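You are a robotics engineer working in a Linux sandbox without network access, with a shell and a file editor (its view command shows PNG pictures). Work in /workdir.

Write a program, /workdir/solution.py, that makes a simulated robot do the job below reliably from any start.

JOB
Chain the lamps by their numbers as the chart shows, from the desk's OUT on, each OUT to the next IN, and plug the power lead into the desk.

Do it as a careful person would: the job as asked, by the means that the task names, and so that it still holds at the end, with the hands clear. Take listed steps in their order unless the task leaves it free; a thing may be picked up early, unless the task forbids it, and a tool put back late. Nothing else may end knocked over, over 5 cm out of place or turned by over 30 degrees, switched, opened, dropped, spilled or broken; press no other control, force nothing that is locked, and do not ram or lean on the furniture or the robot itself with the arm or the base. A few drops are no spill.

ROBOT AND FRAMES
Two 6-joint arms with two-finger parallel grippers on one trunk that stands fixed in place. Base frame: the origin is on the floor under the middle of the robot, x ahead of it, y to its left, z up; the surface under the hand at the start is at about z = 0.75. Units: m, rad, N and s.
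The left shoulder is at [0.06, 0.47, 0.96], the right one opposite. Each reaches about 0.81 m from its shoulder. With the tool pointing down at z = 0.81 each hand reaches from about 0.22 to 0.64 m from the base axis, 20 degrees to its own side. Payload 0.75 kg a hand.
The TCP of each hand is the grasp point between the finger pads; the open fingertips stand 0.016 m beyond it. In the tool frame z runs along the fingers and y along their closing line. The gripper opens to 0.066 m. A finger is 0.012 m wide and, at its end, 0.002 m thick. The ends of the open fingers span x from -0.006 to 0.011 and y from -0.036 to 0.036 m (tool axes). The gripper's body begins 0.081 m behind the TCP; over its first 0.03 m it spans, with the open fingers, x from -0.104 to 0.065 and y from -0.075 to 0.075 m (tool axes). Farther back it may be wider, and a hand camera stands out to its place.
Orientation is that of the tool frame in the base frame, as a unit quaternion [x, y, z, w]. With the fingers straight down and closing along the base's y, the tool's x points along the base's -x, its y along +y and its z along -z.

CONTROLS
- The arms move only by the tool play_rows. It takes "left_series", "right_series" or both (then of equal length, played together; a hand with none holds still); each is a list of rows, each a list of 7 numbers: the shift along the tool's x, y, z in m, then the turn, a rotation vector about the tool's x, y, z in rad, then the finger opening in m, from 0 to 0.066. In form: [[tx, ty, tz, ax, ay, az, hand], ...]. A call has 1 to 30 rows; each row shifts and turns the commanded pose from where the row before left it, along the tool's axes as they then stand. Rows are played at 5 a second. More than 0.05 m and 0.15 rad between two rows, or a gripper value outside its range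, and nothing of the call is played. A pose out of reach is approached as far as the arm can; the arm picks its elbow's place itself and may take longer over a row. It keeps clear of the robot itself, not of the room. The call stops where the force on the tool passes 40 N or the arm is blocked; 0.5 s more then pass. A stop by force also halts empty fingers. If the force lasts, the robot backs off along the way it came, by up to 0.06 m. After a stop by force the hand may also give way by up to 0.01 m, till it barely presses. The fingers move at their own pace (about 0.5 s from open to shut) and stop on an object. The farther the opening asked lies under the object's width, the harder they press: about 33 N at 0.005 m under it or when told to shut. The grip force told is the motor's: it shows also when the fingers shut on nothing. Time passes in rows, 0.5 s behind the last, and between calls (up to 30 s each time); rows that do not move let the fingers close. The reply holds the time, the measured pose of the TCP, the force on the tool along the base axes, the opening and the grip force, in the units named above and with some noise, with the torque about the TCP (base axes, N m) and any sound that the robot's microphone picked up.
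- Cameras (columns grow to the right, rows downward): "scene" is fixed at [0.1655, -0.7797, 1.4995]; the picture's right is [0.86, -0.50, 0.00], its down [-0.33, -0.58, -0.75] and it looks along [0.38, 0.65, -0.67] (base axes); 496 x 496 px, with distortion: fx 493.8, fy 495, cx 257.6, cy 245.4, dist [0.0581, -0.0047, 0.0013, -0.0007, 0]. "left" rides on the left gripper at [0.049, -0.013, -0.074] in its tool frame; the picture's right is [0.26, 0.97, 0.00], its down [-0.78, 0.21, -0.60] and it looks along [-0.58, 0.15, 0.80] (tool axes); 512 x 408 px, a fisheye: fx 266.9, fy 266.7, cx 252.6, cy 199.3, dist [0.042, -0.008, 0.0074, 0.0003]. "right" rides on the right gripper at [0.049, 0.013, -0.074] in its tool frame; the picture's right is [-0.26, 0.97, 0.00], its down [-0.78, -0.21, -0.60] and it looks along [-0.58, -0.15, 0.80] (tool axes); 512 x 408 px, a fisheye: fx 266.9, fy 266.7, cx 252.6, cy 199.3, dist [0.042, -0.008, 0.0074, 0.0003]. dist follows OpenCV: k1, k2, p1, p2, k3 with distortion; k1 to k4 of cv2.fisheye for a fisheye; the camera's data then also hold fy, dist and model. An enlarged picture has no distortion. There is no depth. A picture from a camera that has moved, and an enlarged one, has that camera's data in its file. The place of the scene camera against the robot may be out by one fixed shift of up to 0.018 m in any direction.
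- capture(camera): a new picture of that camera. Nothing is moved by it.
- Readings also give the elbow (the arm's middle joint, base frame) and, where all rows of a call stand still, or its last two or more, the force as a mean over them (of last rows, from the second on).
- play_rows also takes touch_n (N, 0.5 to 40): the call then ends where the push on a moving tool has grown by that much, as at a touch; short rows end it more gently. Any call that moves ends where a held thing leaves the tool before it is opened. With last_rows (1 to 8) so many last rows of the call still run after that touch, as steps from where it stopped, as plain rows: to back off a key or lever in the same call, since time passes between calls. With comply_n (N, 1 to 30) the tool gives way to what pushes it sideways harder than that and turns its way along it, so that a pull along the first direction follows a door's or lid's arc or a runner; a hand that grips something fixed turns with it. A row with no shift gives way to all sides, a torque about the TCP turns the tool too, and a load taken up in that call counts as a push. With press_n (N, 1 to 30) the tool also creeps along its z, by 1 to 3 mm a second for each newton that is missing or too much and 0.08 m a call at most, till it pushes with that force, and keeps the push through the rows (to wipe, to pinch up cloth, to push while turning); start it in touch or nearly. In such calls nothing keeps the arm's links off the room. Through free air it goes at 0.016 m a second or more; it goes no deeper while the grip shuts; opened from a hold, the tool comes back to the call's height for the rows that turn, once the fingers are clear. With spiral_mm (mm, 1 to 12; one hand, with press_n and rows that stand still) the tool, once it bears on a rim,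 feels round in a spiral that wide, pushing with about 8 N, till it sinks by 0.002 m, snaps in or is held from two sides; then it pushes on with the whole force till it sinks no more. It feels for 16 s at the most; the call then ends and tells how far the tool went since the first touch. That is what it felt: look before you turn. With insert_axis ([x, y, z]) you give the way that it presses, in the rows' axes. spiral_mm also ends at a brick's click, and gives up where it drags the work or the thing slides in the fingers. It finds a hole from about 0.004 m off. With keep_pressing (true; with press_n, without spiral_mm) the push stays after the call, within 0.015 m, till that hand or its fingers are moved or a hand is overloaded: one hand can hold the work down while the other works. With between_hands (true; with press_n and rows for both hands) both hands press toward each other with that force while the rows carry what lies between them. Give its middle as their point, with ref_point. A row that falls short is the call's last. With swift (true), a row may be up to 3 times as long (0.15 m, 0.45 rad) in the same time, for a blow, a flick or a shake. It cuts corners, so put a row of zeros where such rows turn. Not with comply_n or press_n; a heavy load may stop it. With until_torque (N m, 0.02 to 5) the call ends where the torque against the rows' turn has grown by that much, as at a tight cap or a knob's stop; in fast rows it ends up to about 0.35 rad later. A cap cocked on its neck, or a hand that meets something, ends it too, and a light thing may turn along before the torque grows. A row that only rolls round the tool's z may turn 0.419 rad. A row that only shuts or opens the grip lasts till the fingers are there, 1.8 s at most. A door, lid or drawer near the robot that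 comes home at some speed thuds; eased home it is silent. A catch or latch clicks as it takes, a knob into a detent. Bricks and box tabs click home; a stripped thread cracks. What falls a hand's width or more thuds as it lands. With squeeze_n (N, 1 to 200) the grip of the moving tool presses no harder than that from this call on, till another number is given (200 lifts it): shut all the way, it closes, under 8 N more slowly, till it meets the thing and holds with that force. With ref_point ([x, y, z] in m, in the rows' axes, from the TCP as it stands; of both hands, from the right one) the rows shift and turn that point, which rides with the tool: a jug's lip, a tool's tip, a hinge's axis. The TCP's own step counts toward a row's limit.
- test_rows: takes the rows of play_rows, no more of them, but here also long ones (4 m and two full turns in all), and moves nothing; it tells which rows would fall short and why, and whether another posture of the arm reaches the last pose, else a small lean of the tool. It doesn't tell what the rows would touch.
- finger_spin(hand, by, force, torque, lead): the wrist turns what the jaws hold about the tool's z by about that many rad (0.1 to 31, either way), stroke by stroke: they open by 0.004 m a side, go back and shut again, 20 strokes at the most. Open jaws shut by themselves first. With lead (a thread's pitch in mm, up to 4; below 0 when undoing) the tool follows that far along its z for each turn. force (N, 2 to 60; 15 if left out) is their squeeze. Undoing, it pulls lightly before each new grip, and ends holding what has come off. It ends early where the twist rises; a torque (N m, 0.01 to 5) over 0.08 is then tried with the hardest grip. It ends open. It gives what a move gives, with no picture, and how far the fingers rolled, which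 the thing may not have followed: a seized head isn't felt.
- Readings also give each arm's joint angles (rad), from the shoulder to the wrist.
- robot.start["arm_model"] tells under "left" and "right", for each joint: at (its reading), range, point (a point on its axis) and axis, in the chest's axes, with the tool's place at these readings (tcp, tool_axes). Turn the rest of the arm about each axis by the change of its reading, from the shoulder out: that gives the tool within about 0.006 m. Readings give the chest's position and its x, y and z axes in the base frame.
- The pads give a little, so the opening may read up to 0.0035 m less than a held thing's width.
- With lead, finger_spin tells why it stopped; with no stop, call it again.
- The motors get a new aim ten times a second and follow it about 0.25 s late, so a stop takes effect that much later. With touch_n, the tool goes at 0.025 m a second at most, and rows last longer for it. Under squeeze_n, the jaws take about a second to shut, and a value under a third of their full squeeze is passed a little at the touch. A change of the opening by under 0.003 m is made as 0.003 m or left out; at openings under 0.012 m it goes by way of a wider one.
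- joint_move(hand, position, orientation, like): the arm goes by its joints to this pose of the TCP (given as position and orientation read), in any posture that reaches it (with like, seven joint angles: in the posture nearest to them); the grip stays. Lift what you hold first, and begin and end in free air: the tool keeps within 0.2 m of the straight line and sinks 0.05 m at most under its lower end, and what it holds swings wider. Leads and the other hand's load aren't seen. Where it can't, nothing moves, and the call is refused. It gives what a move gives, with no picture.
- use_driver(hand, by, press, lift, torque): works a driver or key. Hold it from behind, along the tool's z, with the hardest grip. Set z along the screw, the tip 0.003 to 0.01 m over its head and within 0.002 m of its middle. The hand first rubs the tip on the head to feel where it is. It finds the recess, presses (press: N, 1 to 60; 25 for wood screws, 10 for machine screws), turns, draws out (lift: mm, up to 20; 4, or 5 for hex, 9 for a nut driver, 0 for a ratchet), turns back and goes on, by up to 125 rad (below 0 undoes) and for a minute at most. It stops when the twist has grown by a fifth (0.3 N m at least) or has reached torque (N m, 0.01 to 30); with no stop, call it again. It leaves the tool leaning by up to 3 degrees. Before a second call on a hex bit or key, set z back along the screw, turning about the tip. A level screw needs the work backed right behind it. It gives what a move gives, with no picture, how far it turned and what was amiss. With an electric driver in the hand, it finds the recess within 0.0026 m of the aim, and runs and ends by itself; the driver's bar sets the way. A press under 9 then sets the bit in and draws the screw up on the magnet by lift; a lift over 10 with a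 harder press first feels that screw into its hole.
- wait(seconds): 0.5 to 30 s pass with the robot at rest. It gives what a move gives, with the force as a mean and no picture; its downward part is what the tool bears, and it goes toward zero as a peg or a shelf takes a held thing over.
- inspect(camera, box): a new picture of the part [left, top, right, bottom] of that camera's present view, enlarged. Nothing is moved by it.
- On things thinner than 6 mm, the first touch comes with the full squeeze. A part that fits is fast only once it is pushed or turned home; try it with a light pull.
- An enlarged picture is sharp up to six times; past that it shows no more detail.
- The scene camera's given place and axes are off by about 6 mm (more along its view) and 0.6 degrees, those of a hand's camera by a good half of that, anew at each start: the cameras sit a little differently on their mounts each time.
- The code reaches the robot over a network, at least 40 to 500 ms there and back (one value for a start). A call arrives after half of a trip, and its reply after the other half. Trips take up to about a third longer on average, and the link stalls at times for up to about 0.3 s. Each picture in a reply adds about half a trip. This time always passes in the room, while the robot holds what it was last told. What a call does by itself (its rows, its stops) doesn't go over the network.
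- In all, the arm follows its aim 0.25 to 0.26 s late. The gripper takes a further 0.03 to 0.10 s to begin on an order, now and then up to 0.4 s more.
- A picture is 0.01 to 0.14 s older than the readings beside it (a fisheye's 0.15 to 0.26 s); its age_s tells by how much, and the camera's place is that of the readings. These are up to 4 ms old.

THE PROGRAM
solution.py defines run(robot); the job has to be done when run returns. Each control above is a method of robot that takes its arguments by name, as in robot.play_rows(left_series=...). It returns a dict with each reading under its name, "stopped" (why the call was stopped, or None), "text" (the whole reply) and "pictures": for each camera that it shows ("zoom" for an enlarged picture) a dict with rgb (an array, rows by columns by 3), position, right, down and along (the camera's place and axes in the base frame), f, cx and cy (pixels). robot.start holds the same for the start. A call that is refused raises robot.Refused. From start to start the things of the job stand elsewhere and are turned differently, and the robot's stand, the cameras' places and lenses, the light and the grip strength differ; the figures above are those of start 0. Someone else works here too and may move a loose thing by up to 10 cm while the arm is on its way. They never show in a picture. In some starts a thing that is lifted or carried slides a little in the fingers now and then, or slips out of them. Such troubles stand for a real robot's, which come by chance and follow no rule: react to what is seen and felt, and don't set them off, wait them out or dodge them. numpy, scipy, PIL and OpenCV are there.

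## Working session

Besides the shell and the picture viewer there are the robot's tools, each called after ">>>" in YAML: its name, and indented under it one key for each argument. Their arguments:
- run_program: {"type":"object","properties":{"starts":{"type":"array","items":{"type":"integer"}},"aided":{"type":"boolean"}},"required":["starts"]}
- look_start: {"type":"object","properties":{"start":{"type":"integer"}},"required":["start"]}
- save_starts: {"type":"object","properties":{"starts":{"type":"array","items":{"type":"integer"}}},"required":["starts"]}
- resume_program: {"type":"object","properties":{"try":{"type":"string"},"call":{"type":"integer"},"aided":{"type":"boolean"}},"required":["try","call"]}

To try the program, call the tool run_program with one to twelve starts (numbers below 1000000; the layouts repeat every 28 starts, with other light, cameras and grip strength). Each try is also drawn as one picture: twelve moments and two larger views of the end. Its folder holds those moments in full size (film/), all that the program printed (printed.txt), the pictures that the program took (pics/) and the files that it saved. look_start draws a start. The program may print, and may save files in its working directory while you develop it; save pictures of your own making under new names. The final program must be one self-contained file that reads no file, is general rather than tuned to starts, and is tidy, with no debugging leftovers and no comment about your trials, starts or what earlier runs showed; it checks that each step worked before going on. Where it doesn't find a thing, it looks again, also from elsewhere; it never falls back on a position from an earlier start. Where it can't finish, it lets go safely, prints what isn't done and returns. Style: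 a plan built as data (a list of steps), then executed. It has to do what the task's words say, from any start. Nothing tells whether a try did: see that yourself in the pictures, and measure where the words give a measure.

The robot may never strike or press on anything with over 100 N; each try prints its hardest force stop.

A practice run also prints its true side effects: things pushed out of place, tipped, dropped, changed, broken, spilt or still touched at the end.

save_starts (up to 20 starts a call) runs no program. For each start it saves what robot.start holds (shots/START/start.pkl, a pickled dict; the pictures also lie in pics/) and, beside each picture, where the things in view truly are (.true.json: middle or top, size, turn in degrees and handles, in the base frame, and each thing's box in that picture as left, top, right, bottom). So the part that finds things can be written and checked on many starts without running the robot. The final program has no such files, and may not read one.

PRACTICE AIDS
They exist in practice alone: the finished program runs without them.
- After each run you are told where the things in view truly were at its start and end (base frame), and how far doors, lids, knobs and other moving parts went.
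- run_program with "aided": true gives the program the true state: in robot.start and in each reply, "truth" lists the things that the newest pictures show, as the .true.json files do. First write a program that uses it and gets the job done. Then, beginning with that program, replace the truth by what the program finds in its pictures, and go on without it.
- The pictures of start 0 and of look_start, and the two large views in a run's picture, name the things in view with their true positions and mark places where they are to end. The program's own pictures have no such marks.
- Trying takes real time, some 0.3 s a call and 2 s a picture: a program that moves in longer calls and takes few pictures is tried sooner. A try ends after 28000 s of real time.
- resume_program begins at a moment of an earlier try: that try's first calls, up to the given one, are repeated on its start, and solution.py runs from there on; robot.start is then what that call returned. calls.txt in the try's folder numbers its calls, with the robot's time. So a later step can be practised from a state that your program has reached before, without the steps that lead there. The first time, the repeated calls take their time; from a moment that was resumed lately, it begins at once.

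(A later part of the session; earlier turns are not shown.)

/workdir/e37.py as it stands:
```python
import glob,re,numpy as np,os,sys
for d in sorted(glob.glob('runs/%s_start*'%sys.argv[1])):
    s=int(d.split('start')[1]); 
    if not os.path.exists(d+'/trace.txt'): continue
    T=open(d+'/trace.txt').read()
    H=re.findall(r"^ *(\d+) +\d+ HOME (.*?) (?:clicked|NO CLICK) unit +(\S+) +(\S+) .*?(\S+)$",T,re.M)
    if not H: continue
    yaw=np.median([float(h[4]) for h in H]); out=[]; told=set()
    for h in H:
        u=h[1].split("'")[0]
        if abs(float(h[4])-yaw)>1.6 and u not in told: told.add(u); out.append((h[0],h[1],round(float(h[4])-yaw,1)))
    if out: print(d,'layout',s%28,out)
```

```bash
cd /workdir && cat src/e_dock.py; cat dev.py; cat tr.sh tr2.sh; sed -n 305,325p src/f_job.py
```

```text
# ---------------------------------------------------------------- holding and docking a plug

# Between these readings the fingers hold a plug by top and bottom, by its sides, or askew.
HELD_GAPS = np.array([13.0, 14.9, 17.5, 23.5]) * MM
HELD_SPREAD = np.r_[2.5 * MM, MM, 2.5 * MM, 1.5 * DEG, 4 * DEG, 1.5 * DEG]
STAND_OFF = 30 * MM
SAFE_TILTS = (7 * DEG, 48 * DEG)    # a steeper hand would meet a lamp's head
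# Force, pitch and yaw of each push; the wiggles free a plug that has wedged.
PUSHES = ((12, 0, 0), (14, 0, 0), (16, 0, 0), (19, 0, 0), (22, 0, 0), (22, 0, 4), (22, 0, -4),
          (22, -4, 0), (25, 0, 0), (25, 0, 7), (25, 0, -7), (25, -4, 0), (28, 0, 0))
HARDEST_READING = 35        # the robot backs off by itself a little above this force
NUDGES = np.array([(0, 0), (0, 0), (0, 0.9), (0, -0.9), (0.8, 0), (-0.8, 0), (0, 1.8),
                   (0, -1.8)]) * MM


@dataclass(frozen=True)
class Grasp:
    """How a hand takes a plug by its sides."""
    hand: Hand
    tilt: float                 # how far the fingers lean towards the plug's tip
    skew: float = 0.0           # a turn against the plug, which the shutting fingers take out
    along: float = -17 * MM     # where on the body the fingers end
    snug: bool = False          # less open and higher up, to miss cords beside the plug

    @property
    def opening(self):
        return (25 + 14 * abs(np.sin(self.skew)) if self.snug else 34) * MM

    @property
    def pose(self):
        """The tool's pose in the plug's frame."""
        height = ((-1.0 if self.snug else -4.8) + 5.15 * np.sin(self.tilt)) * MM
        return (pointing((self.along, 0, height), self.tilt, self.skew)
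                @ frame((-np.mean(FINGER_SPAN), 0, -FINGER_END)))

    @property
    def shut(self):
        """The grasp once the fingers have turned the plug their way."""
        return replace(self, skew=np.pi * round(self.skew / np.pi))


class Hold:
    """A plug in a hand."""

    def __init__(self, grasp, plug, view):
        self.grasp, self.hand, self.plug = grasp.shut, grasp.hand, plug
        self.taken_at = self.hand.pose
        pinched = place(inverse(self.hand.pose) @ plug.pose, X * grasp.along) * (1, 0, 1)
        # The plug's pose in the tool's frame.
        self.seat = frame(pinched, self.grasp.pose[:3, :3].T) @ frame(-X * grasp.along)
        self.covered = plug.is_covered(view, -10 * MM, plug.tip[1, 0])
        self.hemmed_in = plug.is_hemmed_in(view)
        self.check()

    @property
    def pose(self):
        return self.hand.pose @ self.seat

    @property
    def on_its_side(self):
        return self.hand.gap < HELD_GAPS[1]

    @property
    def by_its_sides(self):
        return HELD_GAPS[1] <= self.hand.gap < HELD_GAPS[2]

    @property
    def tilt(self):
        return np.arctan2(self.seat[2, 0], -self.seat[2, 2])

    def tool_for(self, plug_pose):
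        return plug_pose @ inverse(self.seat)

    def check(self):
        if not HELD_GAPS[0] < self.hand.gap < HELD_GAPS[-1]:
            raise Failure(f"the fingers don't hold the {self.plug.colour} plug")

    def fit(self, view, guess, search, with_tip):
        """The plug as a picture shows it within some millimetres of a pose."""
        plug = Plug(self.plug.colour, guess)
        if plug.colour == POWER:
            plug.shift(view, search, with_tip)
            plug.refine(view, HELD_SPREAD * 0.6, (1.5, 1, 0.6, 0.5), with_tip=with_tip)
        else:
            plug.shift(view, search)
            rough = plug.pose
            plug.refine(view, HELD_SPREAD, (1.5, 1))
            plug.refine(view, HELD_SPREAD, (0.8, 0.5, 0.4), rough, with_tip=with_tip,
                        any_change=True)
        return plug

    def best_fit(self, view, with_tip):
        """The plug where it sat, unless it shows clearly better as slid in the fingers."""
        guess, ends = view.tool @ self.seat, np.outer((-30 * MM, 10 * MM), X)

        def merit(plug):
            return plug.quality - 15 * np.abs(place(inverse(guess) @ plug.pose, ends) - ends).max()

        fits = [self.fit(view, guess, (0, 0, 0), with_tip)]
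        if fits[0].quality < 0.88:
            fits.append(self.fit(view, guess, (6, 1, 1), with_tip))
        if max(plug.quality for plug in fits) < 0.75:
            slid = Plug(self.plug.colour, guess).search_slid(view, self.grasp.along)
            fits += [self.fit(view, pose @ frame(-X * back * MM), (1, 1, 1), with_tip)
                     for pose in (guess, slid) for back in (0, 3, 6)]
        return max(fits, key=merit)

    def look(self, with_tip=True):
        """Measure how the plug sits in the fingers; gives the picture with the plug masked."""
        self.check()
        view, colour = self.hand.look(place(self.pose, -X * 2 * MM), half=95), self.plug.colour
        fingers = view.blocked
        if colour != POWER:     # a coloured plug stands out against the farther finger
            view.blocked = self.hand.finger_mask(view, np.sign(self.hand.mount[1, 3]))
        view.blocked = view.blocked | other_cords(view, colour, HUES)
        plug = self.best_fit(view, with_tip)
        if not plug.seen:
            raise Failure(f"the {colour} plug isn't seen in the fingers")
        self.plug.pose, self.seat = plug.pose, inverse(view.tool) @ plug.pose
        self.covered = plug.tip_is_covered(view) or plug.is_covered(view, self.grasp.along - 4 * MM)
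        view.blocked = fingers
        plug.hide(view)
        return view


class Docking:
    """Leads a held plug into a socket, by pictures that show both."""

    def __init__(self, hold, socket):
        self.hold, self.hand, self.socket = hold, hold.hand, socket
        self.mouth = socket.pose
        self.length = hold.plug.tip[1, 0]
        self.hand.heard_snap = False

    @property
    def tip(self):
        """Where the plug's tip is, from the middle of the socket's mouth."""
        return place(inverse(self.mouth) @ self.hold.pose, X * self.length)

    def tool_at(self, depth, across=(0, 0), lean=(0, 0, 0)):
        tip = self.mouth @ frame((depth, *across), turn(lean))
        return self.hold.tool_for(tip @ frame(-X * self.length))

    def approach(self, depth, across=(0, 0)):
        """The tool's pose with the tip before the mouth, if the plug still sits well."""
        if not SAFE_TILTS[0] < self.hold.tilt < SAFE_TILTS[1]:
            raise Failure(f"the {self.hold.plug.colour} plug has turned in the fingers")
        return self.tool_at(depth, across)

    def observe(self, search=3, with_tip=True):
        """Measure the plug and the socket anew; tells whether the socket was seen."""
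        view = self.hold.look(with_tip)
        edges = self.socket.outline(10)
        edges[:, :3] -= self.socket.centre
        rough = best_shift(view, view.grey, self.mouth, edges,
                           lattice(search, search, 0, step=0.5), depth=0.7 * MM)[0]
        spread = np.r_[3 * MM, 3 * MM, MM if search < 5 else 2 * MM, [0.3 * DEG] * 3]
        fit = fit_outline(view, view.grey, rough, lambda _: edges, spread, (1, 0.6, 0.5))
        seen = fit.share > 0.6 and fit.agreeing.sum() >= 12
        if seen:
            self.mouth = frame(fit.pose[:3, 3], self.mouth[:3, :3])
        return seen

    def press(self, depth, across, force, lean=(0, 0, 0)):
        contact = self.mouth @ frame((depth - 4 * MM, *across))
        return self.hand.press(self.tool_at(depth, across, lean), contact, force)

    def line_up(self, across):
        """Bring the tip close before the mouth, each joint moving the way it will go on."""
        for depth, learn in ((-15, 0.9), (-10, 0.6)):
            self.hand.glide(self.approach(depth * MM, across), learn)
        for depth in (-6, -4.5, -3.5, -3.5):
            self.hand.glide(self.approach(depth * MM, across), 0.5)
            self.observe(with_tip=not self.socket.round)
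            if np.abs(self.tip[1:] - across).max() < MM:
                break

    def try_entry(self, across):
        """Press lightly; tells whether the tip has gone into the mouth."""
        self.hand.glide(self.approach(-MM, across))
        for depth, force in ((1, 2), (2, 5)):
            self.press(depth * MM, across, force)
        self.observe(search=4, with_tip=False)
        for force in (8, 10):
            self.press(self.tip[0] + 2 * MM, self.tip[1:], force)
        return self.tip[0] > MM

    def enter(self):
        """Set the tip into the mouth; after a miss it draws back and tries a little beside."""
        for across in NUDGES:
            self.hand.glide(self.approach(-STAND_OFF))
            if not self.observe(search=14):
                raise Failure("the socket isn't seen past the plug")
            self.line_up(across)
            if self.try_entry(across):
                self.socket.unit.pose[:2, 3] += (self.mouth - self.socket.pose)[:2, 3]
                return
            self.press(self.tip[0] - 4 * MM, self.tip[1:], -3)
        raise Failure("the plug doesn't go into the socket")

    def push_home(self):
        """Push harder and harder; tells whether the plug has clicked."""
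        for force, *lean in PUSHES:
            if self.hand.heard_snap or np.linalg.norm(self.hand.force) > HARDEST_READING:
                break
            if self.press(self.tip[0] + 2 * MM, self.tip[1:], force, np.r_[0, lean] * DEG):
                break
        return self.hand.heard_snap

# ================= dev helpers
import pickle as _pk, functools as _ft
np.set_printoptions(suppress=True,linewidth=200,precision=2)
_S=dict(calls=0,clock=0,view=0,depth=0,reply=None)
def keep(tag,**k):
    with open('log.pkl','ab') as f: _pk.dump(dict(tag=tag,call=_S['calls'],clock=_S['clock'],**k),f)
def mm(v): return np.round(np.asarray(v)*1000,1)
def six(v): return '%6.1f %6.1f %6.1f | %5.1f %5.1f %5.1f'%(*(v[:3]*1000),*(v[3:]/DEG))
def p6(T): return six(between(np.eye(4),T))
_print=print
def say(*a):
    with open('trace.txt','a') as f: _print('%4d %5.0f'%(_S['calls'],_S['clock']),*a,file=f)
def print(*a): say('>>>',*a); _print(*a)
class _Proxy:
    def __init__(s,r): s.r=r; s.start=r.start; s.Refused=r.Refused
    def __getattr__(s,n):
        def f(**k):
            _S['calls']+=1; R=getattr(s.r,n)(**k); _S['clock']=R.get('clock',_S['clock']); _S['reply']=R
            if R.get('stopped') or R.get('heard') or 'out of reach' in R['text']:
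                say('   !!',R.get('stopped'),R.get('heard'),[l for l in R['text'].split('\n') if 'out of reach' in l])
            return R
        return f
def _after(owner,name):
    def deco(g):
        f=getattr(owner,name) if owner else globals()[name]
        def w(*a,**k):
            try: r=f(*a,**k)
            except Failure as e: g(e,*a,**k); raise
            g(r,*a,**k); return r
        if owner: setattr(owner,name,w)
        else: globals()[name]=w
    return deco
_play=Hand.play
def _logged(self,rows,**o):
    aim=self.aim; q0=self.joints.copy(); r=_play(self,rows,**o); R=_S['reply']
    keep('call',hand=self.name,aim=self.solve(aim,self.joints),q=self.joints.copy(),q0=q0,F=self.force,T=np.array(R[self.name+'_wrist_torque']),stopped=r,heard=R.get('heard'),n=len(rows),gap=self.gap,pose=self.pose)
    self._lag=aim[:3,3]-self.chain(self.joints)[0][:3,3]
    return r
Hand.play=_logged
@_after(Hand,'look')
def _(v,h,*a,**k):
    import sys
    f=sys._getframe(2); names=[]
    while f and len(names)<2:
        if f.f_code.co_name not in('w','_o','look','view_from','<listcomp>'): names.append(f.f_code.co_name)
        f=f.f_back
    v.n=_S['calls']; keep('view',hand=h.name,gap=h.gap,who='<'.join(names),**{k:getattr(v,k) for k in('size','focal','centre','fisheye','pose','joints','tool')})
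@_after(None,'fit_outline')
def _(fit,v,im,pose,outline,*a,**k):
    keep('fit',n=v.n,pose=fit.pose,cam=v.pose,px=v.project(place(fit.pose,outline(fit.pose)[:,:3])).astype(np.float32),agree=fit.agreeing,vis=fit.visible)
@_after(Hand,'find_fingers')
def _(r,h): say('fingers',r,six(between(h.given_mount,h.mount)))
@_after(Rig,'sight_lamps')
def _(r,g,h,v): say('lamps',r,len(g.lamps),mm(v.tool[:3,3]))
@_after(Job,'survey')
def _(r,j):
    for u in j.rig.units: say(u.is_desk,p6(u.pose),u.digit_scores,u.lettering)
def _pp(p): return '%s(%d,%d,%d,%.2f)'%(p.colour[:3],*mm(p.pose[:2,3]),heading(p.pose)/DEG,p.quality)
@_after(Overview,'plugs')
def _(r,o,c):
    if r: say('   over',' '.join(map(_pp,r)))
@_after(Job,'make_plan')
def _(r,j,l):
    for s in r[:10]: say('plan',s.title,round(float(s.socket.pose[1,3])*1e3),_pp(s.plug))
@_after(Plug,'follow')
def _(r,p,v,*a,**k):
    keep('follow',n=v.n,pose=p.pose,colour=p.colour,q=p.quality,ok=r)
    if not r: say('   follow failed',p.colour,p6(p.pose),'q %.2f c %.2f'%(p.quality,p.coloured_share(v)))
@_after(Job,'take')
def _(r,j,g,p): _S['take']='%s tilt %.0f skew %.0f along %.0f %s'%(g.hand.name,g.tilt/DEG,g.skew/DEG,g.along/MM,'SNUG'*int(g.snug))+('' if isinstance(r,Failure) else ' CROSSED'*int(r.covered)+' HEMMED'*int(r.hemmed_in))
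@_after(Job,'lift')
def _(r,j,h): say('pick',_S['take'],_pp(h.plug),'gap',mm(h.hand.gap),r if isinstance(r,Failure) else 'seat '+six(between(inverse(h.grasp.pose),h.seat))+' COVERED'*int(h.covered))
@_after(Job,'put_down')
def _(r,j,h,s): say('put down',p6(s))
@_after(Job,'in_the_way')
def _(r,j,s,o):
    if r: say('IN THE WAY',s.title,_pp(r.plug),'of',r.title,'by %.0f'%(1e3*s.hindrance(r,r.plug.lying)))
@_after(Job,'docking_grasp')
def _(r,j,p,s,a):
    if not r: say('STAGING',_pp(p),'for',mm(s.pose[:2,3]))
@_after(Job,'free_spot')
def _(r,j,*a): say('   spot',p6(r[0]),'ease %.2f'%r[1])
@_after(Plug,'search_slid')
def _(r,p,*a): say('   slid search, q was %.2f'%p.quality,six(between(p.pose,r)))
@_after(Hold,'best_fit')
def _(r,h,*a): _S['q']=r.quality; _S['tipless']=r.tipless; (r.tipless and say('   TIPLESS'))
_obs=Docking.observe
def _o(d,*a,**k):
    t0=d.tip; s0=d.hold.seat; r=_obs(d,*a,**k)
    say('  see',r,'kin',mm(t0),'vis',mm(d.tip),'seat',six(between(s0,d.hold.seat)),'q %.2f'%_S.get('q',0)); keep('see',kin=t0,vis=d.tip,seat=d.hold.seat,mouth=d.mouth,ok=r,colour=d.hold.plug.colour,hand=d.hand.name); return r
Docking.observe=_o
@_after(Docking,'press')
def _(r,d,dep,ac,f,lean=None):
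    if f>2 or f<0: say('  press',f,mm(d.tip),'F',d.hand.force,'lag',mm(d.hand._lag),'' if lean is None or not np.any(lean) else 'WIGGLE %s'%(np.array(lean)/DEG))
@_after(Plug,'standing_out')
def _(r,p,v,m): say('   out %.1f'%(r*1e3),six(between(m,p.pose)))
@_after(Rig,'note_gaps')
def _(r,g): say('gaps',[(round(u.pose[0,3]*1e3),round(u.pose[1,3]*1e3),round(float(heading(u.pose)/DEG),1),bool(u.backed)) for u in sorted(g.units,key=lambda u:-u.pose[1,3])])
@_after(Job,'slide_back')
def _(r,j,s): say('SLID',p6(s.unit.pose),s.unit.backed)
@_after(Hand,'press')
def _(r,h,pose,c,f):
    import sys
    if sys._getframe(2).f_code.co_name=='slide_back': say('  slide',f,six(between(pose,h.pose)),mm(h.pose[:3,3]),'F',h.force)
@_after(Job,'is_home')
def _(r,j,s): say('HOME' if r==True else 'NOT HOME',s.title,'clicked' if s.socket.clicked else 'NO CLICK','unit',p6(s.socket.unit.pose))
_run=run
def run(robot): _run(_Proxy(robot))
@_after(Job,'make_way')
def _(r,j,s,t,a):
    if r: say('MADE WAY for',s.title,mm(t[:2]),r)
@_after(Job,'find_unit')
def _(r,j,s): say('FIND UNIT',p6(s.unit.pose),'backed',s.unit.backed,'doubted',s.unit.doubted)
for r in "$@"; do echo "== $r"; cut -c1-170 runs/$r/trace.txt | grep -v "lamps \|over \|press\|  see \|slide\|   out \| plan \|fingers True\| False  \| True  \|gaps\|snap\|  spot\|[0-9] HOME.* clicked" | sed 's/ seat.*|.*\( [A-Z]\{4,\}.*\)$/\1/; s/ seat .*//; s/ 757.6 |.* \([-0-9.]*\)$/ h\1/; s/  */ /g'; done
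sh tr.sh "$@" | grep -v "pick \(left\|right\) tilt [0-9]* skew [-0-9]* along -17 \(SNUG \)\?\(CROSSED \)\?[a-z]*([-0-9,]*\(0.[89][0-9]\|1.00\)) gap 1[56]\.[0-9]$" | grep -v "SLID.*True\|slid search" | cut -c1-220
            if ease >= 0.3:
                return grasp
        return None

    def free_spot(self, step, plug, ease, roll=0.0):
        """A near place, free and with ease(place) good, where the plug's cord will let it lie."""
        overview, anchor = plug.overview, plug.anchor
        middles = plug.middle + lattice(140, 200, 0, step=10)
        middles = middles[(np.linalg.norm(middles - anchor, axis=1) > 0.8 * CORD_SWING)
                          & (middles[:, 0] > self.rig.front - LAYING_DEPTH)]
        yaws = np.arctan2(*(middles - anchor)[:, 1::-1].T)
        spots = np.array([level((*middle[:2], BENCH + BODY[1, 2]), yaw) @ frame(-BODY.mean(axis=0))
                          for middle, yaw in zip(middles, yaws)])
        spine = np.array([[ahead * MM, 0, 0, 1] for ahead in (6, -8, -17, -28)])
        points = (spots @ spine.T).transpose(0, 2, 1)[..., :3]
        free = cv2.distanceTransform((overview.clutter(plug) == 0).astype(np.uint8), cv2.DIST_L2, 3)
        room = np.minimum(overview.at(free * overview.CELL, points),
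                          self.rig.front_at(points[..., 1]) - 30 * MM - points[..., 0])
        cost = (np.linalg.norm(middles - plug.middle, axis=1) + 0.03 * np.abs(yaws)
                + 0.3 * np.abs(middles[:, 1] - step.socket.pose[1, 3])
                + 400 * np.mean(np.maximum(24 * MM - room, 0) ** 2, axis=1)
```

>>> run_program:
  starts: [174,202,99,122,96,76,81,73,74,75,77,78]

```text
start 174: the program ran to its end; ended at 733 s after 555 calls; force stops 0; side effects: none; picture: runs/030_start174/film.png
truly, at the start (base frame, m): yellow lead middle [0.296, 0.314, 0.753]; yellow plug middle [0.401, 0.29, 0.757], turned -118.0 degrees; yellow plug middle [0.374, 0.241, 0.757], turned -118.0 degrees; red lead middle [0.34, 0.175, 0.753]; red plug middle [0.443, 0.208, 0.757], turned -88.0 degrees; red plug middle [0.445, 0.152, 0.757], turned -88.0 degrees; white lead middle [0.257, -0.022, 0.753]; white plug middle [0.363, -0.012, 0.757], turned -100.0 degrees; white plug middle [0.354, -0.067, 0.757], turned -100.0 degrees; blue lead middle [0.342, -0.196, 0.753]; blue plug middle [0.448, -0.177, 0.757], turned -95.0 degrees; blue plug middle [0.443, -0.233, 0.757], turned -95.0 degrees; orange lead middle [0.269, -0.346, 0.753]; orange plug middle [0.334, -0.262, 0.757], turned -53.0 degrees; orange plug middle [0.368, -0.307, 0.757], turned -53.0 degrees; power lead middle [0.4, 0.397, 0.755]
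truly, at the end (base frame, m): yellow lead middle [0.394, 0.219, 0.763]; yellow plug middle [0.496, 0.256, 0.774], turned -91.0 degrees; yellow plug middle [0.496, 0.178, 0.774], turned -90.0 degrees; red lead middle [0.406, 0.022, 0.762]; red plug middle [0.496, 0.122, 0.774], turned -88.0 degrees; red plug middle [0.496, -0.078, 0.774], turned -91.0 degrees; white lead middle [0.402, -0.042, 0.762]; white plug middle [0.496, 0.05, 0.774], turned -89.0 degrees; white plug middle [0.496, -0.134, 0.774], turned -92.0 degrees; blue lead middle [0.405, -0.105, 0.765]; blue plug middle [0.496, -0.007, 0.774], turned -90.0 degrees; blue plug middle [0.496, -0.206, 0.774], turned -91.0 degrees; orange lead middle [0.394, -0.297, 0.763]; orange plug middle [0.496, -0.262, 0.774], turned -90.0 degrees; orange plug middle [0.496, -0.333, 0.775], turned -91.0 degrees; power lead middle [0.416, 0.384, 0.759]

start 202: the program ran to its end; ended at 642 s after 529 calls; force stops 0; side effects: none; picture: runs/030_start202/film.png
truly, at the start (base frame, m): yellow lead middle [0.296, 0.314, 0.753]; yellow plug middle [0.401, 0.29, 0.757], turned -118.0 degrees; yellow plug middle [0.374, 0.241, 0.757], turned -118.0 degrees; red lead middle [0.34, 0.175, 0.753]; red plug middle [0.443, 0.208, 0.757], turned -88.0 degrees; red plug middle [0.445, 0.152, 0.757], turned -88.0 degrees; white lead middle [0.257, -0.022, 0.753]; white plug middle [0.363, -0.012, 0.757], turned -100.0 degrees; white plug middle [0.354, -0.067, 0.757], turned -100.0 degrees; blue lead middle [0.342, -0.196, 0.753]; blue plug middle [0.448, -0.177, 0.757], turned -95.0 degrees; blue plug middle [0.443, -0.233, 0.757], turned -95.0 degrees; orange lead middle [0.269, -0.346, 0.753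]; orange plug middle [0.334, -0.262, 0.757], turned -53.0 degrees; orange plug middle [0.368, -0.307, 0.757], turned -53.0 degrees; power lead middle [0.4, 0.397, 0.755]
truly, at the end (base frame, m): yellow lead middle [0.394, 0.219, 0.762]; yellow plug middle [0.496, 0.256, 0.774], turned -90.0 degrees; yellow plug middle [0.496, 0.179, 0.774], turned -90.0 degrees; red lead middle [0.406, 0.022, 0.761]; red plug middle [0.496, 0.122, 0.774], turned -89.0 degrees; red plug middle [0.496, -0.078, 0.774], turned -90.0 degrees; white lead middle [0.403, -0.043, 0.762]; white plug middle [0.496, 0.05, 0.774], turned -90.0 degrees; white plug middle [0.496, -0.135, 0.774], turned -90.0 degrees; blue lead middle [0.405, -0.105, 0.764]; blue plug middle [0.496, -0.006, 0.774], turned -90.0 degrees; blue plug middle [0.496, -0.206, 0.774], turned -91.0 degrees; orange lead middle [0.394, -0.297, 0.763]; orange plug middle [0.496, -0.262, 0.774], turned -90.0 degrees; orange plug middle [0.496, -0.334, 0.774], turned -90.0 degrees; power lead middle [0.416, 0.385, 0.759]

start 99: the program ran to its end; ended at 643 s after 479 calls; force stops 0; side effects: none; picture: runs/030_start99/film.png
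truly, at the start (base frame, m): yellow lead middle [0.279, 0.227, 0.753]; yellow plug middle [0.386, 0.233, 0.757], turned -102.0 degrees; yellow plug middle [0.374, 0.178, 0.757], turned -102.0 degrees; red lead middle [0.24, 0.001, 0.753]; red plug middle [0.32, 0.072, 0.757], turned -64.0 degrees; red plug middle [0.345, 0.022, 0.757], turned -64.0 degrees; white lead middle [0.247, -0.108, 0.753]; white plug middle [0.354, -0.098, 0.757], turned -99.0 degrees; white plug middle [0.345, -0.153, 0.757], turned -99.0 degrees; blue lead middle [0.275, -0.26, 0.753]; blue plug middle [0.377, -0.226, 0.757], turned -87.0 degrees; blue plug middle [0.38, -0.282, 0.757], turned -87.0 degrees; orange lead middle [0.287, -0.421, 0.753]; orange plug middle [0.379, -0.367, 0.757], turned -75.0 degrees; orange plug middle [0.394, -0.421, 0.757], turned -75.0 degrees; power lead middle [0.339, 0.36, 0.755]
truly, at the end (base frame, m): yellow lead middle [0.344, 0.174, 0.762]; yellow plug middle [0.446, 0.217, 0.774], turned -90.0 degrees; yellow plug middle [0.446, 0.129, 0.774], turned -90.0 degrees; red lead middle [0.357, -0.031, 0.764]; red plug middle [0.446, 0.072, 0.774], turned -88.0 degrees; red plug middle [0.446, -0.128, 0.774], turned -91.0 degrees; white lead middle [0.353, -0.093, 0.764]; white plug middle [0.446, 0.0, 0.774], turned -89.0 degrees; white plug middle [0.446, -0.184, 0.774], turned -91.0 degrees; blue lead middle [0.355, -0.152, 0.77]; blue plug middle [0.446, -0.056, 0.774], turned -90.0 degrees; orange lead middle [0.343, -0.343, 0.763]; orange plug middle [0.446, -0.312, 0.774], turned -90.0 degrees; orange plug middle [0.445, -0.381, 0.774], turned -93.0 degrees; power lead middle [0.366, 0.335, 0.76]; black plug middle [0.445, 0.287, 0.774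], turned -91.0 degrees

start 122: the program ran to its end; ended at 714 s after 582 calls; force stops 0; side effects: none; picture: runs/030_start122/film.png
truly, at the start (base frame, m): yellow lead middle [0.376, 0.297, 0.753]; yellow plug middle [0.48, 0.274, 0.757], turned -118.0 degrees; yellow plug middle [0.454, 0.225, 0.757], turned -117.0 degrees; red lead middle [0.382, 0.083, 0.753]; red plug middle [0.464, 0.153, 0.757], turned -65.0 degrees; red plug middle [0.488, 0.102, 0.757], turned -65.0 degrees; white lead middle [0.366, -0.053, 0.753]; white plug middle [0.471, -0.029, 0.757], turned -92.0 degrees; white plug middle [0.469, -0.085, 0.757], turned -92.0 degrees; blue lead middle [0.268, -0.153, 0.75]; blue plug middle [0.366, -0.109, 0.757], turned -81.0 degrees; blue plug middle [0.375, -0.165, 0.757], turned -81.0 degrees; orange lead middle [0.338, -0.322, 0.753]; orange plug middle [0.436, -0.279, 0.757], turned -81.0 degrees; orange plug middle [0.444, -0.334, 0.757], turned -81.0 degrees; power lead middle [0.437, 0.418, 0.755]
truly, at the end (base frame, m): yellow lead middle [0.444, 0.218, 0.762]; yellow plug middle [0.546, 0.256, 0.774], turned -90.0 degrees; yellow plug middle [0.546, 0.178, 0.774], turned -90.0 degrees; red lead middle [0.456, 0.022, 0.762]; red plug middle [0.546, 0.122, 0.774], turned -89.0 degrees; red plug middle [0.546, -0.078, 0.774], turned -91.0 degrees; white lead middle [0.453, -0.042, 0.763]; white plug middle [0.546, 0.051, 0.774], turned -89.0 degrees; white plug middle [0.546, -0.134, 0.774], turned -92.0 degrees; blue lead middle [0.456, -0.105, 0.764]; blue plug middle [0.546, -0.206, 0.774], turned -90.0 degrees; orange lead middle [0.444, -0.301, 0.763]; orange plug middle [0.547, -0.262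, 0.774], turned -90.0 degrees; orange plug middle [0.546, -0.342, 0.774], turned -90.0 degrees; power lead middle [0.466, 0.378, 0.759]; black plug middle [0.544, 0.326, 0.774], turned -90.0 degrees

start 96: the program ran to its end; ended at 587 s after 505 calls; force stops 0; side effects: none; picture: runs/030_start96/film.png
truly, at the start (base frame, m): yellow lead middle [0.373, 0.215, 0.753]; yellow plug middle [0.48, 0.207, 0.757], turned -109.0 degrees; yellow plug middle [0.461, 0.154, 0.757], turned -109.0 degrees; red lead middle [0.313, 0.12, 0.753]; red plug middle [0.42, 0.106, 0.757], turned -113.0 degrees; red plug middle [0.398, 0.054, 0.757], turned -113.0 degrees; white lead middle [0.357, -0.154, 0.755]; white plug middle [0.427, -0.083, 0.757], turned -64.0 degrees; white plug middle [0.474, -0.139, 0.757], turned -74.0 degrees; blue lead middle [0.314, -0.165, 0.753]; blue plug middle [0.415, -0.203, 0.758], turned -125.0 degrees; blue plug middle [0.382, -0.248, 0.757], turned -125.0 degrees; orange lead middle [0.363, -0.306, 0.753]; orange plug middle [0.468, -0.287, 0.757], turned -95.0 degrees; orange plug middle [0.464, -0.343, 0.757], turned -95.0 degrees; power lead middle [0.446, 0.354, 0.755]
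truly, at the end (base frame, m): yellow lead middle [0.444, 0.17, 0.762]; yellow plug middle [0.546, 0.209, 0.774], turned -90.0 degrees; yellow plug middle [0.546, 0.129, 0.774], turned -90.0 degrees; red lead middle [0.456, -0.028, 0.762]; red plug middle [0.546, 0.072, 0.774], turned -89.0 degrees; red plug middle [0.546, -0.13, 0.774], turned -91.0 degrees; white lead middle [0.453, -0.095, 0.764]; white plug middle [0.546, -0.001, 0.774], turned -89.0 degrees; white plug middle [0.546, -0.186, 0.774], turned -91.0 degrees; blue lead middle [0.456, -0.155, 0.763]; blue plug middle [0.546, -0.057, 0.774], turned -89.0 degrees; blue plug middle [0.546, -0.256, 0.774], turned -91.0 degrees; orange lead middle [0.444, -0.355, 0.762]; orange plug middle [0.547, -0.312, 0.774], turned -90.0 degrees; orange plug middle [0.546, -0.401, 0.774], turned -90.0 degrees; power lead middle [0.466, 0.33, 0.758]

start 76: the program ran to its end; ended at 638 s after 539 calls; force stops 0; side effects: none; picture: runs/030_start76/film.png
truly, at the start (base frame, m): yellow lead middle [0.307, 0.14, 0.753]; yellow plug middle [0.414, 0.132, 0.757], turned -110.0 degrees; yellow plug middle [0.395, 0.079, 0.757], turned -110.0 degrees; red lead middle [0.304, -0.055, 0.753]; red plug middle [0.395, 0.001, 0.757], turned -76.0 degrees; red plug middle [0.411, -0.053, 0.757], turned -74.0 degrees; white lead middle [0.299, -0.101, 0.756]; white plug middle [0.399, -0.14, 0.758], turned -128.0 degrees; white plug middle [0.364, -0.185, 0.757], turned -125.0 degrees; blue lead middle [0.36, -0.318, 0.753]; blue plug middle [0.427, -0.234, 0.757], turned -54.0 degrees; blue plug middle [0.46, -0.279, 0.757], turned -54.0 degrees; orange lead middle [0.236, -0.444, 0.752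]; orange plug middle [0.323, -0.383, 0.757], turned -71.0 degrees; orange plug middle [0.342, -0.435, 0.757], turned -70.0 degrees; power lead middle [0.396, 0.296, 0.755]
truly, at the end (base frame, m): yellow lead middle [0.394, 0.118, 0.762]; yellow plug middle [0.496, 0.156, 0.774], turned -90.0 degrees; yellow plug middle [0.496, 0.078, 0.774], turned -90.0 degrees; red lead middle [0.406, -0.077, 0.762]; red plug middle [0.496, 0.022, 0.774], turned -89.0 degrees; red plug middle [0.496, -0.178, 0.774], turned -91.0 degrees; white lead middle [0.402, -0.143, 0.762]; white plug middle [0.496, -0.051, 0.774], turned -89.0 degrees; white plug middle [0.496, -0.234, 0.773], turned -92.0 degrees; blue lead middle [0.404, -0.204, 0.764]; blue plug middle [0.496, -0.107, 0.774], turned -89.0 degrees; blue plug middle [0.496, -0.306, 0.774], turned -93.0 degrees; orange lead middle [0.393, -0.399, 0.763]; orange plug middle [0.496, -0.362, 0.774], turned -91.0 degrees; orange plug middle [0.495, -0.435, 0.774], turned -88.0 degrees; power lead middle [0.417, 0.286, 0.759]
lamp 5's IN: the orange plug has turned in the fingers

start 81: the program ran to its end; ended at 695 s after 493 calls; force stops 0; side effects: none; picture: runs/030_start81/film.png
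truly, at the start (base frame, m): yellow lead middle [0.331, 0.048, 0.753]; yellow plug middle [0.438, 0.057, 0.757], turned -100.0 degrees; yellow plug middle [0.428, 0.002, 0.757], turned -100.0 degrees; red lead middle [0.317, -0.103, 0.753]; red plug middle [0.414, -0.058, 0.757], turned -80.0 degrees; red plug middle [0.424, -0.113, 0.757], turned -80.0 degrees; white lead middle [0.317, -0.275, 0.755]; white plug middle [0.388, -0.196, 0.758], turned -58.0 degrees; white plug middle [0.42, -0.244, 0.758], turned -57.0 degrees; blue lead middle [0.324, -0.268, 0.755]; blue plug middle [0.426, -0.303, 0.758], turned -123.0 degrees; blue plug middle [0.396, -0.348, 0.758], turned -125.0 degrees; orange lead middle [0.3, -0.442, 0.753]; orange plug middle [0.407, -0.447, 0.757], turned -108.0 degrees; orange plug middle [0.39, -0.5, 0.757], turned -108.0 degrees; power lead middle [0.397, 0.247, 0.755]
truly, at the end (base frame, m): yellow lead middle [0.394, 0.068, 0.762]; yellow plug middle [0.496, 0.106, 0.774], turned -90.0 degrees; yellow plug middle [0.496, 0.028, 0.774], turned -90.0 degrees; red lead middle [0.406, -0.128, 0.762]; red plug middle [0.496, -0.028, 0.774], turned -90.0 degrees; red plug middle [0.496, -0.228, 0.774], turned -91.0 degrees; white lead middle [0.403, -0.193, 0.762]; white plug middle [0.496, -0.101, 0.774], turned -89.0 degrees; white plug middle [0.496, -0.284, 0.774], turned -91.0 degrees; blue lead middle [0.405, -0.255, 0.764]; blue plug middle [0.496, -0.157, 0.774], turned -90.0 degrees; blue plug middle [0.496, -0.356, 0.774], turned -91.0 degrees; orange lead middle [0.393, -0.449, 0.763]; orange plug middle [0.496, -0.413, 0.774], turned -89.0 degrees; orange plug middle [0.496, -0.484, 0.774], turned -89.0 degrees; power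 lead middle [0.416, 0.235, 0.759]

start 73: the program ran to its end; ended at 679 s after 505 calls; force stops 0; side effects: none; picture: runs/030_start73/film.png
truly, at the start (base frame, m): yellow lead middle [0.367, 0.136, 0.753]; yellow plug middle [0.47, 0.166, 0.757], turned -89.0 degrees; yellow plug middle [0.471, 0.11, 0.757], turned -89.0 degrees; red lead middle [0.339, -0.063, 0.753]; red plug middle [0.414, 0.014, 0.757], turned -59.0 degrees; red plug middle [0.442, -0.034, 0.757], turned -59.0 degrees; white lead middle [0.352, -0.193, 0.753]; white plug middle [0.439, -0.131, 0.757], turned -69.0 degrees; white plug middle [0.459, -0.183, 0.757], turned -69.0 degrees; blue lead middle [0.366, -0.324, 0.753]; blue plug middle [0.45, -0.256, 0.757], turned -66.0 degrees; blue plug middle [0.471, -0.307, 0.757], turned -65.0 degrees; orange lead middle [0.301, -0.414, 0.753]; orange plug middle [0.403, -0.397, 0.757], turned -94.0 degrees; orange plug middle [0.405, -0.433, 0.757], turned -89.0 degrees; power lead middle [0.449, 0.306, 0.755]
truly, at the end (base frame, m): yellow lead middle [0.444, 0.123, 0.762]; yellow plug middle [0.546, 0.166, 0.774], turned -90.0 degrees; yellow plug middle [0.546, 0.078, 0.774], turned -90.0 degrees; red lead middle [0.455, -0.076, 0.762]; red plug middle [0.546, 0.022, 0.774], turned -89.0 degrees; red plug middle [0.546, -0.177, 0.774], turned -93.0 degrees; white lead middle [0.453, -0.143, 0.763]; white plug middle [0.546, -0.051, 0.774], turned -90.0 degrees; white plug middle [0.546, -0.234, 0.774], turned -90.0 degrees; blue lead middle [0.455, -0.205, 0.765]; blue plug middle [0.546, -0.107, 0.774], turned -90.0 degrees; blue plug middle [0.546, -0.306, 0.774], turned -91.0 degrees; orange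 lead middle [0.444, -0.404, 0.762]; orange plug middle [0.546, -0.362, 0.774], turned -90.0 degrees; orange plug middle [0.546, -0.448, 0.774], turned -91.0 degrees; power lead middle [0.466, 0.282, 0.759]

start 74: the program ran to its end; ended at 571 s after 487 calls; force stops 0; side effects: none; picture: runs/030_start74/film.png
truly, at the start (base frame, m): yellow lead middle [0.336, 0.122, 0.753]; yellow plug middle [0.438, 0.154, 0.757], turned -87.0 degrees; yellow plug middle [0.441, 0.098, 0.757], turned -87.0 degrees; red lead middle [0.301, -0.035, 0.753]; red plug middle [0.375, 0.041, 0.757], turned -60.0 degrees; red plug middle [0.405, -0.007, 0.757], turned -59.0 degrees; white lead middle [0.283, -0.081, 0.755]; white plug middle [0.389, -0.069, 0.758], turned -97.0 degrees; white plug middle [0.381, -0.126, 0.757], turned -101.0 degrees; blue lead middle [0.28, -0.226, 0.753]; blue plug middle [0.382, -0.192, 0.757], turned -87.0 degrees; blue plug middle [0.385, -0.248, 0.757], turned -87.0 degrees; orange lead middle [0.308, -0.425, 0.753]; orange plug middle [0.392, -0.359, 0.757], turned -67.0 degrees; orange plug middle [0.414, -0.41, 0.757], turned -67.0 degrees; power lead middle [0.385, 0.357, 0.755]
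truly, at the end (base frame, m): yellow lead middle [0.394, 0.168, 0.762]; yellow plug middle [0.496, 0.205, 0.774], turned -90.0 degrees; yellow plug middle [0.496, 0.128, 0.774], turned -90.0 degrees; red lead middle [0.406, -0.027, 0.762]; red plug middle [0.496, 0.072, 0.774], turned -89.0 degrees; red plug middle [0.496, -0.126, 0.774], turned -91.0 degrees; white lead middle [0.402, -0.092, 0.763]; white plug middle [0.496, -0.001, 0.774], turned -89.0 degrees; white plug middle [0.496, -0.182, 0.774], turned -91.0 degrees; blue lead middle [0.405, -0.156, 0.765]; blue plug middle [0.496, -0.057, 0.774], turned -90.0 degrees; blue plug middle [0.496, -0.256, 0.774], turned -91.0 degrees; orange lead middle [0.394, -0.347, 0.763]; orange plug middle [0.496, -0.312, 0.774], turned -90.0 degrees; orange plug middle [0.496, -0.384, 0.774], turned -90.0 degrees; power lead middle [0.416, 0.333, 0.759]

start 75: the program ran to its end; ended at 626 s after 503 calls; force stops 0; side effects: none; picture: runs/030_start75/film.png
truly, at the start (base frame, m): yellow lead middle [0.353, 0.08, 0.753]; yellow plug middle [0.431, 0.153, 0.757], turned -62.0 degrees; yellow plug middle [0.458, 0.104, 0.757], turned -62.0 degrees; red lead middle [0.363, -0.027, 0.753]; red plug middle [0.464, 0.009, 0.757], turned -86.0 degrees; red plug middle [0.468, -0.047, 0.757], turned -86.0 degrees; white lead middle [0.41, -0.149, 0.753]; white plug middle [0.511, -0.116, 0.757], turned -87.0 degrees; white plug middle [0.514, -0.172, 0.757], turned -87.0 degrees; blue lead middle [0.331, -0.249, 0.753]; blue plug middle [0.433, -0.214, 0.757], turned -86.0 degrees; blue plug middle [0.436, -0.27, 0.757], turned -86.0 degrees; orange lead middle [0.326, -0.429, 0.753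]; orange plug middle [0.41, -0.363, 0.757], turned -67.0 degrees; orange plug middle [0.432, -0.414, 0.757], turned -67.0 degrees; power lead middle [0.445, 0.281, 0.755]
truly, at the end (base frame, m): yellow lead middle [0.444, 0.119, 0.761]; yellow plug middle [0.546, 0.156, 0.774], turned -90.0 degrees; yellow plug middle [0.546, 0.079, 0.774], turned -90.0 degrees; red lead middle [0.456, -0.077, 0.764]; red plug middle [0.546, 0.022, 0.774], turned -90.0 degrees; red plug middle [0.546, -0.178, 0.774], turned -91.0 degrees; white lead middle [0.453, -0.145, 0.762]; white plug middle [0.546, -0.05, 0.774], turned -90.0 degrees; white plug middle [0.547, -0.234, 0.774], turned -90.0 degrees; blue lead middle [0.454, -0.203, 0.765]; blue plug middle [0.546, -0.106, 0.774], turned -90.0 degrees; blue plug middle [0.546, -0.305, 0.774], turned -93.0 degrees; orange lead middle [0.444, -0.397, 0.763]; orange plug middle [0.546, -0.361, 0.774], turned -90.0 degrees; orange plug middle [0.546, -0.434, 0.775], turned -91.0 degrees; power lead middle [0.466, 0.286, 0.759]

start 77: the program ran to its end; ended at 600 s after 486 calls; force stops 0; side effects: none; picture: runs/030_start77/film.png
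truly, at the start (base frame, m): yellow lead middle [0.323, 0.077, 0.753]; yellow plug middle [0.43, 0.08, 0.757], turned -104.0 degrees; yellow plug middle [0.417, 0.025, 0.757], turned -104.0 degrees; red lead middle [0.29, -0.062, 0.753]; red plug middle [0.396, -0.043, 0.757], turned -95.0 degrees; red plug middle [0.391, -0.099, 0.757], turned -95.0 degrees; white lead middle [0.339, -0.228, 0.755]; white plug middle [0.414, -0.152, 0.757], turned -59.0 degrees; white plug middle [0.442, -0.2, 0.757], turned -59.0 degrees; blue lead middle [0.294, -0.259, 0.754]; blue plug middle [0.397, -0.288, 0.758], turned -121.0 degrees; blue plug middle [0.369, -0.338, 0.757], turned -121.0 degrees; orange lead middle [0.24, -0.404, 0.752]; orange plug middle [0.347, -0.394, 0.757], turned -100.0 degrees; orange plug middle [0.337, -0.449, 0.757], turned -100.0 degrees; power lead middle [0.404, 0.223, 0.755]
truly, at the end (base frame, m): yellow lead middle [0.394, 0.068, 0.762]; yellow plug middle [0.496, 0.105, 0.774], turned -90.0 degrees; yellow plug middle [0.496, 0.028, 0.774], turned -90.0 degrees; red lead middle [0.405, -0.128, 0.763]; red plug middle [0.496, -0.029, 0.774], turned -89.0 degrees; red plug middle [0.496, -0.228, 0.774], turned -91.0 degrees; white lead middle [0.403, -0.193, 0.762]; white plug middle [0.496, -0.101, 0.774], turned -89.0 degrees; white plug middle [0.496, -0.284, 0.774], turned -92.0 degrees; blue lead middle [0.406, -0.254, 0.763]; blue plug middle [0.496, -0.157, 0.774], turned -90.0 degrees; blue plug middle [0.496, -0.356, 0.774], turned -91.0 degrees; orange lead middle [0.394, -0.448, 0.762]; orange plug middle [0.496, -0.412, 0.774], turned -90.0 degrees; orange plug middle [0.496, -0.486, 0.774], turned -90.0 degrees; power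 lead middle [0.417, 0.237, 0.759]

start 78: the program ran to its end; ended at 644 s after 507 calls; force stops 0; side effects: none; picture: runs/030_start78/film.png
truly, at the start (base frame, m): yellow lead middle [0.385, 0.016, 0.753]; yellow plug middle [0.478, 0.069, 0.757], turned -76.0 degrees; yellow plug middle [0.492, 0.014, 0.757], turned -76.0 degrees; red lead middle [0.351, -0.091, 0.753]; red plug middle [0.458, -0.1, 0.757], turned -110.0 degrees; red plug middle [0.439, -0.153, 0.757], turned -110.0 degrees; white lead middle [0.353, -0.253, 0.753]; white plug middle [0.458, -0.236, 0.757], turned -96.0 degrees; white plug middle [0.453, -0.292, 0.757], turned -96.0 degrees; blue lead middle [0.392, -0.4, 0.753]; blue plug middle [0.487, -0.348, 0.757], turned -76.0 degrees; blue plug middle [0.5, -0.403, 0.757], turned -76.0 degrees; orange lead middle [0.348, -0.558, 0.753]; orange plug middle [0.436, -0.497, 0.757], turned -70.0 degrees; orange plug middle [0.455, -0.549, 0.757], turned -70.0 degrees; power lead middle [0.443, 0.204, 0.755]
truly, at the end (base frame, m): yellow lead middle [0.444, 0.018, 0.762]; yellow plug middle [0.546, 0.055, 0.774], turned -90.0 degrees; yellow plug middle [0.546, -0.022, 0.774], turned -90.0 degrees; red lead middle [0.456, -0.177, 0.762]; red plug middle [0.546, -0.079, 0.774], turned -89.0 degrees; red plug middle [0.546, -0.278, 0.774], turned -92.0 degrees; white lead middle [0.453, -0.243, 0.763]; white plug middle [0.546, -0.151, 0.774], turned -89.0 degrees; white plug middle [0.546, -0.334, 0.774], turned -91.0 degrees; blue lead middle [0.455, -0.305, 0.764]; blue plug middle [0.546, -0.207, 0.774], turned -90.0 degrees; blue plug middle [0.546, -0.406, 0.774], turned -91.0 degrees; orange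 lead middle [0.444, -0.502, 0.762]; orange plug middle [0.546, -0.462, 0.774], turned -90.0 degrees; orange plug middle [0.546, -0.543, 0.774], turned -90.0 degrees; power lead middle [0.466, 0.179, 0.76]
```

```bash
cd /workdir && cp -r src src_030 && for d in runs/030_start*; do echo "$d $(grep -c 'HOME.*clicked' $d/trace.txt) $(grep -c 'NOT HOME' $d/trace.txt)"; done; python3 e37.py 030; sh tr2.sh $(ls runs | grep ^030_)
```

```text
runs/030_start122 22 0
runs/030_start174 22 0
runs/030_start202 22 0
runs/030_start73 22 0
runs/030_start74 22 0
runs/030_start75 22 0
runs/030_start76 22 0
runs/030_start77 22 0
runs/030_start78 22 0
runs/030_start81 22 0
runs/030_start96 22 0
runs/030_start99 22 0
runs/030_start99 layout 15 [('418', "lamp 5's IN", np.float64(-2.5))]
== 030_start122
 66 85 IN THE WAY the desk's OUT red(470,154,25,0.89) of lamp 1's OUT by 8
 81 103 put down 471.6 131.7 h15.7
 150 180 IN THE WAY lamp 1's OUT whi(475,-87,-1,0.85) of lamp 2's OUT by 16
 165 198 put down 474.8 -121.2 h-16.4
 212 257 STAGING red(510,98,16,0.89) for [552. -80.3]
 227 281 put down 351.4 -101.8 h-102.8
 308 384 STAGING whi(479,-25,23,0.86) for [554.4 48.1]
 318 403 pick right tilt 18 skew 0 along -17 HEMMED whi(480,-25,24,0.92) gap 16.0
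 324 413 put down 332.2 113.6 h99.5
 338 434 pick left tilt 30 skew 0 along -17 whi(343,109,109,0.74) gap 16.0
== 030_start174
 54 74 IN THE WAY the desk's OUT red(449,206,1,0.68) of lamp 1's OUT by 30
 69 95 put down 409.2 80.8 h-38.0
 69 95 MADE WAY for lamp 1's OUT [435.7 105.9] True
 71 97 IN THE WAY the desk's OUT red(449,206,1,0.99) of lamp 1's OUT by 30
 86 118 put down 416.6 137.1 h-35.9
 191 253 STAGING red(439,63,-16,0.92) for [502.6 -78.9]
 206 275 put down 401.3 -66.0 h-63.2
 277 371 STAGING whi(376,-7,60,0.76) for [502.4 48.7]
 287 388 pick right tilt 18 skew 0 along -24 SNUG CROSSED whi(359,-40,61,0.94) gap 15.9
 293 397 put down 330.4 74.5 h85.6
== 030_start202
 54 70 IN THE WAY the desk's OUT red(450,206,1,0.97) of lamp 1's OUT by 30
 69 89 put down 410.1 80.5 h-37.8
 69 89 MADE WAY for lamp 1's OUT [436.6 105.7] True
 71 91 IN THE WAY the desk's OUT red(450,206,0,0.89) of lamp 1's OUT by 31
 86 110 put down 416.8 137.0 h-37.7
 279 335 STAGING whi(378,-6,57,0.79) for [503.3 48.4]
 289 351 pick right tilt 18 skew 0 along -24 SNUG CROSSED whi(359,-40,57,0.93) gap 15.8
 295 360 put down 342.2 75.6 h80.2
== 030_start73
 139 192 IN THE WAY lamp 1's OUT whi(466,-179,21,0.88) of lamp 2's OUT by 6
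 154 213 put down 467.8 -213.3 h5.8
 269 370 pick right tilt 35 skew 22 along -17 HEMMED whi(467,-110,61,0.84) gap 15.8
== 030_start74
 274 327 pick right tilt 30 skew 0 along -17 HEMMED whi(417,-53,42,0.92) gap 15.9
== 030_start75
 137 180 IN THE WAY lamp 1's OUT whi(525,-162,4,0.83) of lamp 2's OUT by 20
 152 201 put down 504.3 -220.1 h-24.5
 301 388 pick right tilt 26 skew 0 along -17 SNUG CROSSED HEMMED blu(442,-171,17,0.86) gap 15.9
== 030_start76
 206 248 IN THE WAY lamp 2's OUT blu(429,-229,36,1.00) of lamp 3's OUT by 14
 221 267 put down 406.9 -206.2 h51.6
 267 320 pick right tilt 22 skew 0 along -17 HEMMED whi(429,-122,32,0.93) gap 15.8
 368 438 STAGING ora(328,-384,15,0.99) for [ 502.2 -362.6]
 383 458 put down 448.7 -344.2 h17.3
 438 524 >>> lamp 5's IN: the orange plug has turned in the fingers
 445 532 FIND UNIT 501.3 -462.7 750.0 | 0.0 0.0 0.1 backed True doubted False
== 030_start77
 121 156 IN THE WAY lamp 1's OUT whi(445,-197,31,0.86) of lamp 2's OUT by 25
 136 176 put down 447.8 -266.5 h-1.8
 248 313 pick right tilt 18 skew 0 along -17 HEMMED whi(420,-150,38,0.88) gap 16.0
 283 357 pick right tilt 18 skew 0 along -17 SNUG HEMMED blu(381,-282,-78,0.84) gap 16.0
== 030_start78
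 211 278 IN THE WAY lamp 2's OUT blu(494,-342,14,0.90) of lamp 3's OUT by 14
 226 298 put down 495.0 -365.2 h3.6
 271 354 pick right tilt 18 skew 0 along -17 HEMMED whi(484,-219,34,0.88) gap 15.8
== 030_start81
 121 179 IN THE WAY lamp 1's OUT whi(422,-242,32,0.88) of lamp 2's OUT by 15
 136 201 put down 400.3 -229.8 h43.8
 241 346 pick right tilt 18 skew 0 along -17 HEMMED whi(399,-228,45,0.88) gap 16.1
 343 491 pick right tilt 18 skew 0 along -17 CROSSED blu(373,-323,-59,0.75) gap 16.1
== 030_start96
 135 158 IN THE WAY lamp 1's OUT whi(479,-137,16,0.83) of lamp 2's OUT by 18
 150 176 put down 480.2 -171.9 h1.0
 188 226 STAGING red(420,-7,-58,0.93) for [ 549.2 -129.4]
 203 246 put down 373.8 -69.2 h-83.6
 313 379 pick right tilt 35 skew 0 along -17 SNUG HEMMED blu(426,-179,-82,0.87) gap 15.9
== 030_start99
 256 346 pick right tilt 26 skew 0 along -24 SNUG whi(337,-99,34,0.94) gap 15.8
```

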